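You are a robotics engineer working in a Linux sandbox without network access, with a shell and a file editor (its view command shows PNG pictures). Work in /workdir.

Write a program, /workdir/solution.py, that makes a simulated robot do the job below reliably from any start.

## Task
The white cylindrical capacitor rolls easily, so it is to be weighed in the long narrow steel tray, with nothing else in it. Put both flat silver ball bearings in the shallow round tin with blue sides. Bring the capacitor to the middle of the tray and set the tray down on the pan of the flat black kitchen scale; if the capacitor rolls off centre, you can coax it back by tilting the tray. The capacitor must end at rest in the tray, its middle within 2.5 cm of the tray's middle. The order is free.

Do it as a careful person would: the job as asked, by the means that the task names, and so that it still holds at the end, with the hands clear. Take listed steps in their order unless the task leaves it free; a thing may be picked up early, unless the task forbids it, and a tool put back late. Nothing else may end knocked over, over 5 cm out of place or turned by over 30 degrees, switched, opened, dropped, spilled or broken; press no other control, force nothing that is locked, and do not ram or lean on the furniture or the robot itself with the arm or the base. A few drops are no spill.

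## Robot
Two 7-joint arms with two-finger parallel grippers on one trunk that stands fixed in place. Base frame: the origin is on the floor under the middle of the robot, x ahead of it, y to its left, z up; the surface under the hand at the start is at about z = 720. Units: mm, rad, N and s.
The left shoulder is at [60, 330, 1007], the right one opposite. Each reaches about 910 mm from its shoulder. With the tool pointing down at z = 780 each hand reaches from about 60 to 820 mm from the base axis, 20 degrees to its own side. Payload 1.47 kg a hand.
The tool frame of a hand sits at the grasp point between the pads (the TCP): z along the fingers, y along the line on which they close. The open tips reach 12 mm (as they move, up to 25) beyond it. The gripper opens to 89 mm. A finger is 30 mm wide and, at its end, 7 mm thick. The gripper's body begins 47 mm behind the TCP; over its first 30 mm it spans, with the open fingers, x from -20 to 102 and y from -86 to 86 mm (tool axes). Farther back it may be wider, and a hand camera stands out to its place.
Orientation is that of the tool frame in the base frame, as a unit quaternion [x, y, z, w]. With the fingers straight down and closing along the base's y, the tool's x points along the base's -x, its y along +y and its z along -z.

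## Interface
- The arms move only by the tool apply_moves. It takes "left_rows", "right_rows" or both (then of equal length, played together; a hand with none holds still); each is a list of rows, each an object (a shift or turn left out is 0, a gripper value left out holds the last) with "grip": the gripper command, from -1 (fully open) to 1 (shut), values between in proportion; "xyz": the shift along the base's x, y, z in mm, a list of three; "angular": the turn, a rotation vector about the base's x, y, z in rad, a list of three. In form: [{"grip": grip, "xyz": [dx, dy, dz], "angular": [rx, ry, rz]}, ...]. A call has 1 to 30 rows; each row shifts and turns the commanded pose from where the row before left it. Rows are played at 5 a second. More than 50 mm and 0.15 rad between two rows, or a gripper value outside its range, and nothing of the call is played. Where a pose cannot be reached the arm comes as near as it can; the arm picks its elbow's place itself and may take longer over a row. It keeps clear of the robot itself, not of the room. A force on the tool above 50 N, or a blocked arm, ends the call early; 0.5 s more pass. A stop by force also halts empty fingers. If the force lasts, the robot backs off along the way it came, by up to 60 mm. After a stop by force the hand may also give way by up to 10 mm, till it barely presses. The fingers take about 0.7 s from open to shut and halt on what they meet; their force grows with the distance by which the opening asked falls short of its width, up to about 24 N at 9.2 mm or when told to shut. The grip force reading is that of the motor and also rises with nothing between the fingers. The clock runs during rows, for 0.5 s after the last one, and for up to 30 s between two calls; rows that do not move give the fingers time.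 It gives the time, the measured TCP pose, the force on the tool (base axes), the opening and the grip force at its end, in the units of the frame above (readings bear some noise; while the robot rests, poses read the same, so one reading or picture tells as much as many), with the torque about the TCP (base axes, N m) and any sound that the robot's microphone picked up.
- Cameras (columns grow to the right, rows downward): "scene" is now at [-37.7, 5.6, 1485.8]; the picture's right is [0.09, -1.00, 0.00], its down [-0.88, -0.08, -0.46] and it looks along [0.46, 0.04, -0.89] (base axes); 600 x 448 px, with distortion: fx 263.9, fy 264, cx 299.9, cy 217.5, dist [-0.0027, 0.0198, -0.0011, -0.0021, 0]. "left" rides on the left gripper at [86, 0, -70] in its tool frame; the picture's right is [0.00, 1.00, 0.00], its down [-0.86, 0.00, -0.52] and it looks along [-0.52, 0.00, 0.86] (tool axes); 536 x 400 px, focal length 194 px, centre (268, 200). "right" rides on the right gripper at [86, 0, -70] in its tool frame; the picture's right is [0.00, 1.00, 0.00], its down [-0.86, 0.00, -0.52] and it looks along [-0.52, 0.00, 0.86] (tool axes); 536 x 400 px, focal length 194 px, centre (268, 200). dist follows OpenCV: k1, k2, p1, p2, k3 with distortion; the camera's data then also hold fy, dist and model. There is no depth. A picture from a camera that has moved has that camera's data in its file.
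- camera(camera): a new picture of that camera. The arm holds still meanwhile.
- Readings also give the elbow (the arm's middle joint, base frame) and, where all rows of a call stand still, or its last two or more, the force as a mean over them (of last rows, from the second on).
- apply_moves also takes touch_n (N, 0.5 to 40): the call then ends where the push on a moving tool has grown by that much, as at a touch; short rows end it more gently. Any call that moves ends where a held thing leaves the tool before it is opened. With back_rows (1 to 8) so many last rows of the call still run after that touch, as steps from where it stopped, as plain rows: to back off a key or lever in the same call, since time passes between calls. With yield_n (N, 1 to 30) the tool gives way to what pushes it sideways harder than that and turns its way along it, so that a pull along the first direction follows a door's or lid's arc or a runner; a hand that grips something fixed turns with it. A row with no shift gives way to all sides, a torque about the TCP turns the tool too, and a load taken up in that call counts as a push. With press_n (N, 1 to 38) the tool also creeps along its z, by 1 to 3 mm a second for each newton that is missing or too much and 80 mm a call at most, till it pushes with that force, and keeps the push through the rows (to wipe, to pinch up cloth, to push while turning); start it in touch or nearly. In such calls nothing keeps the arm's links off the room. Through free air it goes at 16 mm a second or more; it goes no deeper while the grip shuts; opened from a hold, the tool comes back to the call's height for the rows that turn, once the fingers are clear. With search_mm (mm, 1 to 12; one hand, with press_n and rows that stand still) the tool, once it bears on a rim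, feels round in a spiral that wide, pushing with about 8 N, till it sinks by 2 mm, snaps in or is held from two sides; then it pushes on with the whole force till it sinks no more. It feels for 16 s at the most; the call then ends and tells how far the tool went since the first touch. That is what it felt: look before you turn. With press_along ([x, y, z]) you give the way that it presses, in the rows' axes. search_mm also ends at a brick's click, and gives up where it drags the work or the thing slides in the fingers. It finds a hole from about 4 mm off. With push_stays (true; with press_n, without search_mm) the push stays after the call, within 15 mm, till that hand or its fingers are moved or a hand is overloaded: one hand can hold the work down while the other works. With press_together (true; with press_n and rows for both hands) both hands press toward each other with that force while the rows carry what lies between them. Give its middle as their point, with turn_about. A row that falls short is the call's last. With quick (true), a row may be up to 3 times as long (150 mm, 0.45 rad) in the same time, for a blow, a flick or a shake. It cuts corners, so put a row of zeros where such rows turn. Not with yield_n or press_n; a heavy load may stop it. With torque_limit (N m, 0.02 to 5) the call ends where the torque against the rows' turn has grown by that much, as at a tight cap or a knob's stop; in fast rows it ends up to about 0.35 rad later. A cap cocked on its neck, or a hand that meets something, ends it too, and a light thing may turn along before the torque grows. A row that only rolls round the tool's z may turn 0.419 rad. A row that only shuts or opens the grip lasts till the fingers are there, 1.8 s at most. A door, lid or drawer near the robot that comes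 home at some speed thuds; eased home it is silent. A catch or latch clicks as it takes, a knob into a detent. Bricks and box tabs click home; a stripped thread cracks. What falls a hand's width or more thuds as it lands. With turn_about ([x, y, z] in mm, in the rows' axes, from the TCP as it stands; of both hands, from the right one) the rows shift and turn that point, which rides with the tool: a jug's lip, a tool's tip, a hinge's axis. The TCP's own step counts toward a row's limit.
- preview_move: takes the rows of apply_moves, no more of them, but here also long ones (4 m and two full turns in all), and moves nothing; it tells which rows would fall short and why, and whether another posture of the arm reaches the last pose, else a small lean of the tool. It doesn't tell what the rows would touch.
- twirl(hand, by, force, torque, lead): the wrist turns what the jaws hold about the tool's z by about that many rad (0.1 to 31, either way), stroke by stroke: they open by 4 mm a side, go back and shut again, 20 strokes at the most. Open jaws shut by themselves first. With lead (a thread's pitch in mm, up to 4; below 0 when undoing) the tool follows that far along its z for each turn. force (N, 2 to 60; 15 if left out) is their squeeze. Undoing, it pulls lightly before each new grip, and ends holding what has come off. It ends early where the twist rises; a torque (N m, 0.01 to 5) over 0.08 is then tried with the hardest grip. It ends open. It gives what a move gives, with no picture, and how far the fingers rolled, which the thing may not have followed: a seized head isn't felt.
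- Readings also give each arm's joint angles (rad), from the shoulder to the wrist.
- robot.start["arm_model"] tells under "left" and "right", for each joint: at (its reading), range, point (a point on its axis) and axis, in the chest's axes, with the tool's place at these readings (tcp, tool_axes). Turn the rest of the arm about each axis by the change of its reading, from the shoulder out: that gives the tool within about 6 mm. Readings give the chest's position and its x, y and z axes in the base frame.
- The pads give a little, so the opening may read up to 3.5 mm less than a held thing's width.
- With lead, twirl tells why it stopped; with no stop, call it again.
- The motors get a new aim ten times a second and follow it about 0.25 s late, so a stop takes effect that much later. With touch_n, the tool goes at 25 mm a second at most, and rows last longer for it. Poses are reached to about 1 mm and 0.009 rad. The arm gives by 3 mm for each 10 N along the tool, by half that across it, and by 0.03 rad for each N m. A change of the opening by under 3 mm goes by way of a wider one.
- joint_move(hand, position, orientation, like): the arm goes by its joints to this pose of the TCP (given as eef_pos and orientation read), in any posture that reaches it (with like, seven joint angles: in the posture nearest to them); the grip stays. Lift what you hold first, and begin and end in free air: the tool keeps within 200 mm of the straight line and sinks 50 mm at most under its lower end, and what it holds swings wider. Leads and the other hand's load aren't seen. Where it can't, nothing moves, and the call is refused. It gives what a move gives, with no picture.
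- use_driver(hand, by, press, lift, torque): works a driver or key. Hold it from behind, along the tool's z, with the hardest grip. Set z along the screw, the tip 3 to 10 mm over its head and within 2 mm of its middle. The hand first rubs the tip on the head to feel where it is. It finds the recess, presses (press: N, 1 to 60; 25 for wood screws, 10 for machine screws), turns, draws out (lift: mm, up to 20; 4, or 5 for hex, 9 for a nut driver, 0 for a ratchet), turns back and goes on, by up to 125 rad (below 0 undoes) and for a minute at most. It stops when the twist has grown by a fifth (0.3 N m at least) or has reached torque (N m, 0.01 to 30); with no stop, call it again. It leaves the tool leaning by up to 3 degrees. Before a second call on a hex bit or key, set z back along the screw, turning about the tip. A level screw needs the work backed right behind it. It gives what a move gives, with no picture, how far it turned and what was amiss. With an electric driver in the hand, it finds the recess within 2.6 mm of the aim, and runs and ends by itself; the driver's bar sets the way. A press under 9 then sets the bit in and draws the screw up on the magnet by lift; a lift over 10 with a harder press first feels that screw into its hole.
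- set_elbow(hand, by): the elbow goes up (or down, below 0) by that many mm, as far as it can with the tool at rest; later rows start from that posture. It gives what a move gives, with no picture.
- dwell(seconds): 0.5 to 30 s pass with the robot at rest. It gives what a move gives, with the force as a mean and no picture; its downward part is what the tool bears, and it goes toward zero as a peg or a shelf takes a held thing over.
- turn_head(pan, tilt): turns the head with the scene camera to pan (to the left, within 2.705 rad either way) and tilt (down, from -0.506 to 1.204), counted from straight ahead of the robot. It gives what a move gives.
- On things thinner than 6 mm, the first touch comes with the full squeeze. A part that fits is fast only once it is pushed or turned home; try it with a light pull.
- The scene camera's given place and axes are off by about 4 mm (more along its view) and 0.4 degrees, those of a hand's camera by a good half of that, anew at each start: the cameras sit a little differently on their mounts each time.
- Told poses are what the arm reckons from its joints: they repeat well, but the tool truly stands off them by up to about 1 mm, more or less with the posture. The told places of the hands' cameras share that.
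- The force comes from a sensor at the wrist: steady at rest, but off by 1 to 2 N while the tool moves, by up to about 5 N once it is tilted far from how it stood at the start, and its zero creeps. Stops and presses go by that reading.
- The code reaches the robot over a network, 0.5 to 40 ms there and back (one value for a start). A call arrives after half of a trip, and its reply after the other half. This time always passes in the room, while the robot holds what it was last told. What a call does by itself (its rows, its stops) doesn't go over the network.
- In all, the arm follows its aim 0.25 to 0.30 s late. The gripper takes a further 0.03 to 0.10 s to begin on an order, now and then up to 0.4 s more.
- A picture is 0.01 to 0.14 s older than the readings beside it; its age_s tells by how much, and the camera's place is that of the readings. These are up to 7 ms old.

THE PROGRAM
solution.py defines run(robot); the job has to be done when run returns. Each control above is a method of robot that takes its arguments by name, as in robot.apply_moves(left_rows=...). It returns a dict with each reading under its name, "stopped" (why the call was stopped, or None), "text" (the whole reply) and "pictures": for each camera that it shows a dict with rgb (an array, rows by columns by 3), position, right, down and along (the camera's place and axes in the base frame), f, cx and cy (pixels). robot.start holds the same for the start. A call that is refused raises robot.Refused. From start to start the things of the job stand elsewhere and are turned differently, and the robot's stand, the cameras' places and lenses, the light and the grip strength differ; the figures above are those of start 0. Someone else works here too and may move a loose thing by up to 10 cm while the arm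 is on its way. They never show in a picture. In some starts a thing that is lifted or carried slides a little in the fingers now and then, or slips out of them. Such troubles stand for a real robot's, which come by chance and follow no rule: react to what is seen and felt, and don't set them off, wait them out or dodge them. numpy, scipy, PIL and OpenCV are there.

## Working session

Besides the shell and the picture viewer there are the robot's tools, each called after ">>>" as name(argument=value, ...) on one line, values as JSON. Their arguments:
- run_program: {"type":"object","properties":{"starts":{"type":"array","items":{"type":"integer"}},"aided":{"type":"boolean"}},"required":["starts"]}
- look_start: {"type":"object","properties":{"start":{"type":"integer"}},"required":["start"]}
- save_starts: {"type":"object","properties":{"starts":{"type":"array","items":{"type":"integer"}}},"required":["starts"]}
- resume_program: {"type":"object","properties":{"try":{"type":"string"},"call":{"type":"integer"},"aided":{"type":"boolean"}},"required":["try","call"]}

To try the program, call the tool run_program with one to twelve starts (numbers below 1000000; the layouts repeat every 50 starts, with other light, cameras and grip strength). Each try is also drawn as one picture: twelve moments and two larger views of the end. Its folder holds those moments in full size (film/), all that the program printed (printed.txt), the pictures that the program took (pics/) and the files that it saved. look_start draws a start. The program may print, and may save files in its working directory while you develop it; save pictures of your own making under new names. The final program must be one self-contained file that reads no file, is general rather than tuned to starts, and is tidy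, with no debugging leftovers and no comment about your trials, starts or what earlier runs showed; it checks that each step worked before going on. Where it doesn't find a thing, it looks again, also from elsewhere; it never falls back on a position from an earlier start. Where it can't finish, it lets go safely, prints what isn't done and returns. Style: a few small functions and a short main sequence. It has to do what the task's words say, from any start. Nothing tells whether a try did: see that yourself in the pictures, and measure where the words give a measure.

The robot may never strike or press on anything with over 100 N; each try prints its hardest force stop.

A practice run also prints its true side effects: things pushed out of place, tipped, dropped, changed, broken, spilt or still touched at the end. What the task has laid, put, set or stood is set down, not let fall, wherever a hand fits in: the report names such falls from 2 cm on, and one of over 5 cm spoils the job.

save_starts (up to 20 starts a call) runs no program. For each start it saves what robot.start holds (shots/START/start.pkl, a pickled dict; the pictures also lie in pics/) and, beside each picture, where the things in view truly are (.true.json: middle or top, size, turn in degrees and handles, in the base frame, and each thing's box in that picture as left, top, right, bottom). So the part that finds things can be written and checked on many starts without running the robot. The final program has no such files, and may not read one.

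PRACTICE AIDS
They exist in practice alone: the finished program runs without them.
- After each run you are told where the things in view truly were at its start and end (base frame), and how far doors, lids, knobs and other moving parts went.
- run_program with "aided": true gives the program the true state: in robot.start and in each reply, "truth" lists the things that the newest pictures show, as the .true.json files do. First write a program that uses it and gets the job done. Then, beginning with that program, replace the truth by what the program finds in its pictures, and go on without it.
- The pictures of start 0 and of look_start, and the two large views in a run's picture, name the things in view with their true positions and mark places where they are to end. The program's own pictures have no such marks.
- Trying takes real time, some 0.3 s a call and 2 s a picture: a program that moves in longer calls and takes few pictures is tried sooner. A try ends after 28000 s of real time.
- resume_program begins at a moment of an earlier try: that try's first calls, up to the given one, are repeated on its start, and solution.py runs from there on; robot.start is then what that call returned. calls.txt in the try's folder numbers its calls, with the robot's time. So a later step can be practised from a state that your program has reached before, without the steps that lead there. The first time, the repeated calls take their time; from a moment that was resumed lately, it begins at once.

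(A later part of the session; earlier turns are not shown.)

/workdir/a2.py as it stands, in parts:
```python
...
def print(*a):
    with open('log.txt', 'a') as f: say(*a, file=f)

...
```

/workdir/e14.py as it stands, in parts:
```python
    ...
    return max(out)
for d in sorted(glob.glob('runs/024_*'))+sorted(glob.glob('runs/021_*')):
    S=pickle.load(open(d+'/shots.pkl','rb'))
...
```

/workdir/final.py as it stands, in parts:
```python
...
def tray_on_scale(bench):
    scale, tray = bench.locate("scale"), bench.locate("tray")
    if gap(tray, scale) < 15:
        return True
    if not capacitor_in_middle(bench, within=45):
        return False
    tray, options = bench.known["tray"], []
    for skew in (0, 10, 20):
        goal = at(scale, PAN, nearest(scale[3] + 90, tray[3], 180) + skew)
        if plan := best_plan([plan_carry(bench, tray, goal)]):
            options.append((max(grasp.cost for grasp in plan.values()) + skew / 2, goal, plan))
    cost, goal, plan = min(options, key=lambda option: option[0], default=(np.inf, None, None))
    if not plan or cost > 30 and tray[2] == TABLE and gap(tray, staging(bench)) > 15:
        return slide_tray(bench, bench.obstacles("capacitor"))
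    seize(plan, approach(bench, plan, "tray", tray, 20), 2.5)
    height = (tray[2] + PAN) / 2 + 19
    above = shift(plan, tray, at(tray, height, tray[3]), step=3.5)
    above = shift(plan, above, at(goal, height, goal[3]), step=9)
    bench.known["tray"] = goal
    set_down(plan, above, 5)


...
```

```bash
cd /workdir && cat runs/025_start115/log.txt; grep -A100 '^tray_on' runs/025_start110/log.txt; grep mount runs/025_start110/log.txt; sed -i "s#sorted(glob.glob('runs/024_\*'))+sorted(glob.glob('runs/021_\*'))#sorted(glob.glob('runs/'+__import__('sys').argv[1]+'_*'))#" e14.py; python3 e14.py 025
```

```text
survey t=0
    search bearing #0+1 [803.5,86.5,720,0]
  mount right [ 1.93  2.    0.41  0.12  0.53 -0.27]
  mount left [-0.19  0.21 -4.31 -0.36  0.32 -0.12]
    search tray #11+1 [798.5,102,720,-79]
    search tray #12+1 [799,100.5,720,-79]
    search tin #13+1 [524,119.5,720,0]
    search tin #14+1 [525,120.5,720,0]
    search scale #15+2 [751.5,-216.5,720,-1.2]
    search scale #17+1 [752.5,-217.5,720,-1.2]
bearings_in_tin t=86
    search tin #18+1 [525,119,720,0]
    search tray #19+1 [798,105.5,720,101]
    search bearing #20+1 [802,87.5,720,101]
    confirm bearing #21 [802.5,86.5,720,0]
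  seize left [6,-2,8] [-15,18,0] cost 18 dz -1.9 w 34.6 f 28.0 q [0.3, 1.2, 0.0]
    confirm tin #22 [524.5,119.5,720,0]
  release left [522.2,116,729.3] w 34.6 fz -0.1
bearings_in_tin t=130
    search tin #23+1 [526,118.5,720,0]
  nudge left -121 728.5
bearings_in_tin t=145
    search tin #24+1 [524,118,720,0]
    search tray #25+1 [798,105.5,720,101]
    search bearing #26+1 [813.5,28,720,101]
    confirm bearing #27 [813.5,28,720,0]
  seize left [6,-2,10] [-15,27,-0] cost 27 dz -1.8 w 34.6 f 27.9 q [0.4, 1.3, -0.0]
    confirm tin #28 [525.5,116.5,720,0]
  release left [527.2,120.8,744.3] w 34.6 fz 0.1
  nudge left 61 737.5
bearings_in_tin t=198
    search tin #29+1 [523.5,117.5,720,0]
tray_on_scale t=201
    search scale #30+1 [752.5,-218.5,720,0]
    search tray #31+1 [799.5,104.5,720,101]
capacitor_in_middle t=214
    search tray #32+1 [798,105,720,101]
    search capacitor #33+1 [771.7,201.3,720,101]
    confirm capacitor #34 [770.9,204,720,101]
  seize left [-0,-5,8] [11,18,-0] cost 34 dz 0.9 w 52.1 f 28.1 q [0.3, 0.9, -0.1]
  release left [802,105.9,728.3] w 52.1 fz 0.3
tray_on_scale t=241
    search scale #35+1 [750.5,-217,720,0]
    search tray #36+1 [798.5,105.5,720,101]
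capacitor_in_middle t=256
    search tray #37+1 [798,105.5,720,101]
    search capacitor #38+1 [795.9,103.4,720,101.5]
    search capacitor #39+1 [795.8,103.4,720,100.9]
slide_tray t=265
    search tray #40+1 [798,105.5,720,101]
    confirm tray #41 [800,104.5,720,101]
  seize left [-3,44,6] [-79,12,-0] cost 91 dz 0.1 w 2.0 f 24.5 q [0.1, 1.2, 0.4]
  release left [686.7,69.6,726.3] w 2.0 fz 3.2
tray_on_scale t=288
    search scale #42+1 [751,-218.5,720,0]
    search tray #43+1 [732.5,73,720,90]
capacitor_in_middle t=301
    search tray #44+1 [732,72.5,720,90]
    search capacitor #45+1 [729.5,71,720,90]
    search capacitor #46+1 [729.5,71,720,90]
    confirm tray #48 [733.5,73.5,720,90]
  seize left [105,44,8] [-90,18,0] cost 22 dz 0.2 w 2.0 f 25.1 q [-0.2, 0.9, 0.5]; right [-129,-2,5] [0,6,0] cost 7 dz -0.4 w 2.0 f 24.6 q [0.4, 1.1, -0.1]
  TROUBLE tray_on_scale Trouble('stopped in row 16 (right hand): the held thing left the tool; the commanded pose is now the measured 
let_go t=339
  release left [684.2,79.5,729.8] w 2.0 fz 0.1
tray_on_scale t=346
    search scale #49+1 [755,-241.5,720,7.5]
    search tray #50+1 [742,-21.5,720,97]
    search tray #51+1 [741.5,-19.5,720,97]
capacitor_in_middle t=364
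    search tray #52+1 [741,-20.5,720,97]
    search capacitor #53+1 [770.7,-19.7,720,96.9]
    search capacitor #54+1 [770.7,-19.7,720,97]
slide_tray t=373
    search tray #55+1 [741,-20.5,720,97]
    confirm tray #56 [742,-21,720,97]
  seize left [-3,44,5] [-83,9,0] cost 81 dz 0.1 w 2.0 f 24.8 q [0.3, 1.2, 0.4]
  release left [691.6,40,725.3] w 2.0 fz 0.2
tray_on_scale t=395
    search scale #57+1 [754.5,-242,720,6.2]
    search tray #58+1 [734.5,47.5,720,97]
capacitor_in_middle t=409
    search tray #59+1 [736,48,720,97]
    search capacitor #60+1 [763.3,48.6,720,96.9]
    search capacitor #61+1 [763.6,48.6,720,97]
    confirm tray #63 [737,48.5,720,97]
  seize left [104,44,9] [-83,24,-0] cost 27 dz 0.4 w 2.0 f 24.8 q [-0.3, 0.9, 0.6]; right [-129,-2,5] [7,6,-0] cost 7 dz -0.2 w 2.0 f 24.9 q [0.4, 1.2, -0.1]
  TROUBLE tray_on_scale Trouble('stopped in row 30 (right hand): the held thing left the tool; the commanded pose is now the measured 
let_go t=451
  release left [684.1,-138.2,754.8] w 2.0 fz -1.3
tray_on_scale t=455
    search scale #64+1 [754.5,-243,720,7.5]
    search tray #65+3 [747,-199,738,105]
    search tray #68+1 [753,-225,738,105]
    search tray #69+1 [753.5,-226.5,738,105]
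capacitor_in_middle t=492
    search tray #70+1 [753.5,-226,738,105]
    search capacitor #71+1 [778.2,-222.6,738,106]
    search capacitor #72+1 [778.3,-222.4,738,104.7]
    confirm tray #74 [756,-226.5,738,105]
  seize left [104,44,9] [-75,24,-0] cost 26 dz -0.0 w 2.0 f 24.7 q [0.4, 1.2, 0.3]; right [-129,-2,5] [15,6,0] cost 7 dz -0.3 w 2.0 f 24.9 q [0.0, 1.1, -0.1]
  release left [680.8,-156.4,747.4] w 2.0 fz -1.7; right [795.1,-365.4,742.2] w 2.0 fz -2.1
tray_on_scale t=536
    search scale #75+1 [755.5,-241.5,720,7.5]
    search tray #76+1 [755,-244,738,107.5]
capacitor_in_middle t=544
    search tray #77+1 [755,-243.5,738,107.5]
    search capacitor #78+1 [780.1,-238.1,738,107.4]
    confirm capacitor #79 [778.7,-238,738,107.4]
  seize right [-0,7,4] [17,3,0] cost 27 dz 1.1 w 52.1 f 27.6 q [0.1, 1.1, -0.0]
  release right [748.4,-245.8,742.2] w 52.1 fz 0.4
capacitor_in_middle t=568
    search tray #80+1 [754.5,-243.5,738,107.5]
    search capacitor #81+1 [749.3,-246.3,738,107.1]
    search capacitor #82+1 [749.9,-246.5,738,107]
bearings_in_tin t=577
    search tin #83+1 [524.5,116.5,720,0]
tray_on_scale t=583
    search scale #84+1 [756,-242.5,720,7.5]
    search tray #85+1 [755,-243.5,738,107.5]
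capacitor_in_middle t=589
    search tray #86+1 [755.5,-243.5,738,107.5]
    search capacitor #87+1 [749.7,-246.6,738,107.5]
    search capacitor #88+1 [749.6,-246.8,738,107.9]
cpu 85 pictures 89
tray_on_scale t=218
    search scale #31+1 [700.5,-217,720,0]
    search tray #32+1 [672,93.5,720,80]
capacitor_in_middle t=229
    search tray #33+1 [672.5,93.5,720,80]
    search capacitor #34+1 [678.3,193,720,80.5]
    confirm capacitor #35 [680.2,194.9,720,80.5]
  seize left [-0,0,3] [-10,-0,0] cost 15 dz 1.8 w 51.9 f 27.5 q [0.2, 0.8, -0.0]
  release left [672.7,93.3,725.3] w 51.9 fz 0.2
tray_on_scale t=255
    search scale #36+1 [701,-217.5,720,0]
    search tray #37+1 [672.5,93.5,720,80]
capacitor_in_middle t=268
    search tray #38+1 [672.5,94,720,80]
    search capacitor #39+1 [670,94.3,720,80.5]
    search capacitor #40+1 [670.3,94.4,720,80.5]
    confirm tray #42 [672.5,93.5,720,80]
  seize left [107,44,6] [-100,12,0] cost 16 dz 0.6 w 2.0 f 24.5 q [-0.2, 0.8, 0.4]; right [-129,0,3] [-10,0,0] cost 2 dz -0.4 w 2.0 f 24.2 q [0.5, 0.9, -0.1]
  release left [656.5,-110.2,745] w 2.0 fz -0.6; right [701.7,-346,740.7] w 2.0 fz 0.9
tray_on_scale t=319
    search scale #43+1 [701,-219,720,0]
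    search tray #44+1 [699.5,-218,738,90]
capacitor_in_middle t=329
    search tray #45+1 [699.5,-217.5,738,90]
    search capacitor #46+1 [731.5,-218,738,90]
    confirm capacitor #47 [732,-217.5,738,90]
  seize right [-0,8,3] [0,-0,-0] cost 33 dz 0.3 w 51.9 f 27.2 q [0.2, 0.9, -0.0]
  release right [691.4,-217.6,741.6] w 51.9 fz 0.6
capacitor_in_middle t=352
    search tray #48+1 [699.5,-217.5,738,90]
    search capacitor #49+1 [698,-219,738,90]
    search capacitor #50+1 [698,-219,738,90]
bearings_in_tin t=360
    search tin #51+1 [452,155.5,720,0]
tray_on_scale t=366
    search scale #52+1 [701.5,-219,720,0]
    search tray #53+1 [699.5,-217.5,738,90]
capacitor_in_middle t=375
    search tray #54+1 [699.5,-217.5,738,90]
    search capacitor #55+1 [698.5,-219,738,90]
    search capacitor #56+1 [698.5,-219,738,90]
cpu 39 pictures 57
  mount right [-0.25  1.46 -2.6   0.05  0.02  0.14]
  mount left [ 0.8  -1.35 -2.99  0.02  0.18  0.12]
start110 sbearingl@348:0.985 cbearingl@160:0.990 cbearingr@160:0.990 stinl@351:1.005 stinl@251:1.000 ctinl@117:1.000 ctinr@117:0.995 strayl@351:1.000 strayl@250:1.000 strayr@250:1.000 strayr@250:1.000
start115 sbearingl@348:0.985 cbearingl@186:1.005 stinl@352:1.010 stinl@253:1.010 ctinl@145:1.010 strayl@353:1.000 strayl@253:1.005 strayr@246:1.005 strayr@247:1.005
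```

View /workdir/runs/025_start115/film.png

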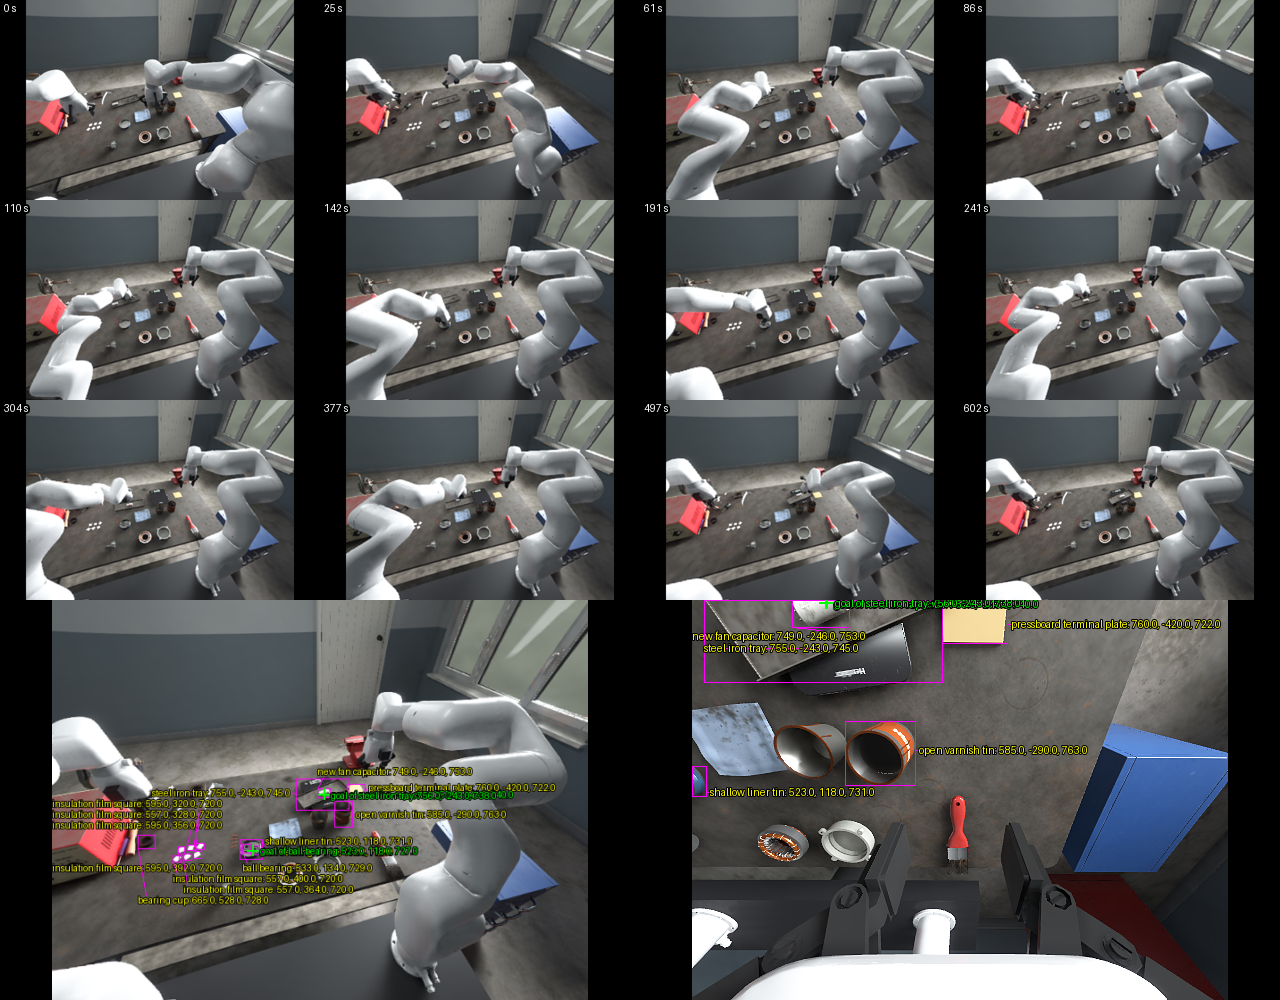

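```bash
cd /workdir && grep -n "" runs/025_start115/calls.txt | awk -F'[ :]' '1' | sed -n '205,232p' | cut -c1-260; cat runs/025_start115/printed.txt
```

```text
205:205 354.7 s camera
206:206 356.4 s apply_moves
207:207 358.0 s joint_move
208:208 361.0 s apply_moves
209:209 361.0 s camera
210:210 364.2 s apply_moves
211:211 364.2 s camera
212:212 366.9 s apply_moves
213:213 366.9 s camera
214:214 369.6 s apply_moves
215:215 369.6 s camera
216:216 372.2 s dwell
217:217 372.9 s apply_moves
218:218 372.9 s camera
219:219 373.9 s apply_moves
220:220 373.9 s camera
221:221 376.8 s apply_moves
222:222 380.8 s apply_moves
223:223 380.8 s camera
224:224 383.5 s apply_moves
225:225 387.0 s apply_moves
226:226 387.8 s apply_moves
227:227 388.9 s apply_moves
228:228 391.9 s apply_moves
229:229 393.2 s apply_moves
230:230 395.3 s apply_moves
231:231 396.6 s apply_moves
232:232 398.2 s apply_moves
tray_on_scale: stopped in row 16 (right hand): the held thing left the tool; the commanded pose is now the measured one
tray_on_scale: stopped in row 30 (right hand): the held thing left the tool; the commanded pose is now the measured one
Done.
```

```bash
cd /workdir && grep -H "left the tool" runs/*/printed.txt | cut -c1-140; ls -d runs/0{14,15,16,17,18,19,20,21,22,23}_* | wc -l
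```

```text
runs/007_start5/printed.txt:STOP stopped in row 4 (left hand): the held thing left the tool; the commanded pose is now the measured one
runs/008_start5/printed.txt:STOP stopped in row 4 (left hand): the held thing left the tool; the commanded pose is now the measured one
runs/008_start5/printed.txt:STOP stopped in row 4 (left hand): the held thing left the tool; the commanded pose is now the measured one
runs/009_start5/printed.txt:STOP stopped in row 3 (left hand): the held thing left the tool; the commanded pose is now the measured one
runs/009_start5/printed.txt:<run_path>.Trouble: stopped in row 3 (left hand): the held thing left the tool; the commanded pose is now the me
runs/010_start5/printed.txt:STOP stopped in row 3 (left hand): the held thing left the tool; the commanded pose is now the measured one
runs/012_start26/printed.txt:TROUBLE stopped in row 11 (left hand): the held thing left the tool;
runs/015_start54/printed.txt:tray_on_scale: stopped in row 11 (right hand): the held thing left the tool; the commanded pose is now the meas
runs/015_start66/printed.txt:tray_on_scale: stopped in row 11 (left hand): the held thing left the tool; the commanded pose is now the measu
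runs/015_start69/printed.txt:bearings_in_tin: stopped in row 11 (left hand): the held thing left the tool; the commanded pose is now the mea
runs/021_start66/printed.txt:capacitor_in_middle: stopped in row 3 (right hand): the held thing left the tool; the commanded pose is now the
runs/021_start76/printed.txt:tray_on_scale: stopped in row 13 (right hand): the held thing left the tool; the commanded pose is now the meas
runs/025_start115/printed.txt:tray_on_scale: stopped in row 16 (right hand): the held thing left the tool; the commanded pose is now the mea
runs/025_start115/printed.txt:tray_on_scale: stopped in row 30 (right hand): the held thing left the tool; the commanded pose is now the mea
27
```

```bash
cd /workdir && sed -n '180,200p' runs/025_start115/calls.txt; cat > solution.py <<'E'
import numpy as np
def show(r):
    print(r["time_s"], *[f"{s[0]} {r[s+'_eef_pos']} f {r[s+'_wrist_force']} t {r[s+'_ft_torque']} w {r[s+'_opening']} |" for s in ("left","right")], r["stopped"])
def run(robot):
    show(robot.start)
    def go(rows):
        r=robot.apply_moves(left_rows=rows,right_rows=rows); show(r); return r
    go([{"xyz":[0,0,3.5]}]*8)
    for i in range(8):
        if go([{"xyz":[0.6,-6,0]}]*6)["stopped"]: break
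E
```

```text
180 309.1 s dwell
181 309.9 s apply_moves
182 309.9 s camera
183 311.5 s apply_moves
184 315.1 s apply_moves
185 318.4 s apply_moves
186 318.4 s camera
187 319.7 s camera
188 322.2 s apply_moves
189 325.7 s apply_moves
190 326.4 s apply_moves
191 327.6 s apply_moves
192 331.1 s apply_moves
193 331.9 s apply_moves
194 332.9 s apply_moves
195 335.6 s apply_moves
196 339.2 s apply_moves
197 342.9 s apply_moves
198 344.2 s apply_moves
199 346.2 s apply_moves
200 347.4 s apply_moves
```

>>> resume_program(try="025_start115", call=194)

```text
start 115: the program ran to its end; ended at 339 s after 3 calls; force stops 0; side effects: iron tray is still touched; iron tray doesn't lie flat; picture: runs/026_start115/film.png
truly, at the start (base frame, mm): ball bearing middle [801.0, 87.0, 727.0], turned 101.0 degrees; shallow liner tin middle [524.0, 121.0, 731.0], turned 106.0 degrees; ball bearing middle [812.0, 28.0, 727.0], turned 101.0 degrees; new fan capacitor middle [769.0, 204.0, 734.0], turned 101.0 degrees; steel iron tray top [797.0, 107.0, 722.0], turned 101.0 degrees; steel iron tray middle [797.0, 107.0, 727.0], turned 101.0 degrees; kitchen scale pan top [752.0, -220.0, 738.0], turned 90.0 degrees; insulation film square middle [557.0, 328.0, 720.0], its own corners [[572.0, 322.0, 720.0], [564.0, 343.0, 720.0], [542.0, 334.0, 720.0], [550.0, 313.0, 720.0]], 100% lying open; insulation film square middle [557.0, 364.0, 720.0], its own corners [[574.0, 362.0, 720.0], [559.0, 380.0, 720.0], [540.0, 366.0, 720.0], [555.0, 348.0, 720.0]], 100% lying open; fan rotor middle [370.0, 219.0, 743.0], turned 90.0 degrees; motor shell middle [370.0, -160.0, 734.0], turned 90.0 degrees; rewound round stator middle [370.0, -20.0, 738.0], turned 90.0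 degrees; insulation film square middle [595.0, 320.0, 720.0], its own corners [[600.0, 304.0, 720.0], [611.0, 324.0, 720.0], [590.0, 336.0, 720.0], [579.0, 316.0, 720.0]], 100% lying open; insulation film square middle [557.0, 400.0, 720.0], its own corners [[573.0, 403.0, 720.0], [554.0, 416.0, 720.0], [541.0, 397.0, 720.0], [560.0, 384.0, 720.0]], 100% lying open; insulation film square middle [595.0, 356.0, 720.0], its own corners [[604.0, 342.0, 720.0], [609.0, 365.0, 720.0], [586.0, 370.0, 720.0], [581.0, 348.0, 720.0]], 100% lying open; steel varnish cup middle [585.0, -180.0, 751.0], turned 90.0 degrees
truly, at the end (base frame, mm): ball bearing middle [514.0, 102.0, 729.0], turned 180.0 degrees; shallow liner tin middle [523.0, 118.0, 731.0], turned 107.0 degrees; ball bearing middle [533.0, 134.0, 729.0], turned 5.0 degrees; new fan capacitor middle [766.0, -1.0, 749.0], turned 90.0 degrees; steel iron tray top [739.0, 2.0, 737.0], turned 90.0 degrees; steel iron tray middle [739.0, 2.0, 742.0], turned 90.0 degrees; kitchen scale pan top [752.0, -220.0, 738.0], turned 90.0 degrees; kitchen scale middle [770.0, -220.0, 729.0], turned 90.0 degrees; fibre slot wedge middle [615.0, 185.0, 721.0], turned 80.0 degrees; kitchen scale tare button middle [856.0, -165.0, 739.0], slid to -0.0 (shut 0.0, open 2.0); fibre slot wedge middle [596.0, 189.0, 721.0], turned 88.0 degrees; fibre slot wedge middle [577.0, 185.0, 721.0], turned 96.0 degrees; steel varnish cup middle [585.0, -180.0, 751.0], turned 90.0 degrees; fibre slot wedge middle [558.0, 189.0, 721.0], turned 104.0 degrees; wiping rag middle [584.0, -27.0, 723.0], its own corners [[645.0, -91.0, 723.0], [634.0, 38.0, 723.0], [526.0, 35.0, 724.0], [537.0, -94.0, 723.0]], 100% lying open; open varnish tin middle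 [585.0, -290.0, 763.0], turned 90.0 degrees
truly, parts that move: kitchen scale tare button slides from 0 (shut) to 2 (open) mm: -0 at the start, -0 to -0 on the way, -0 at the end
332.9 l [688.0, 184.8, 751.6] f [-1.6, 0.5, 0.3] t [-0.14, -0.07, -0.07] w 2.0 | r [730.8, -56.7, 749.3] f [-0.4, 0.2, 0.8] t [-0.08, 0.1, -0.01] w 2.0 | None
335.0 l [687.6, 184.4, 779.5] f [-2.4, -0.5, -2.2] t [-0.05, -0.12, -0.1] w 2.0 | r [730.3, -57.3, 777.1] f [1.3, 0.7, -2.2] t [0.04, 0.09, -0.26] w 2.0 | None
336.8 l [691.8, 148.9, 779.3] f [-1.7, -0.4, -2.1] t [-0.01, -0.07, -0.07] w 2.0 | r [734.4, -92.8, 777.2] f [1.5, 1.4, -1.9] t [-0.04, 0.17, -0.24] w 2.0 | None
338.8 l [695.3, 113.2, 780.3] f [-0.5, 0.4, -2.6] t [0.01, -0.02, 0.04] w 2.0 | r [737.6, -129.3, 776.6] f [0.0, 0.2, 0.0] t [-0.02, -0.01, 0.0] w 0.0 | stopped in row 6 (right hand): the held thing left the tool; the commanded pose is now the measured one
```

```bash
cd /workdir && sed -i 's/above = shift(plan, above, at(goal, height, goal\[3\]), step=9)/above = shift(plan, above, at(goal, height, goal[3]), step=6)/' final.py && grep -n "step=6" final.py && cat final.py dbg.py > solution.py
```

```text
546:    lay_in_tin(bench, plan, shift(plan, bearing, bearing + 31 * LIFT, step=6), inside)
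615:    above = shift(plan, above, at(goal, height, goal[3]), step=6)
```

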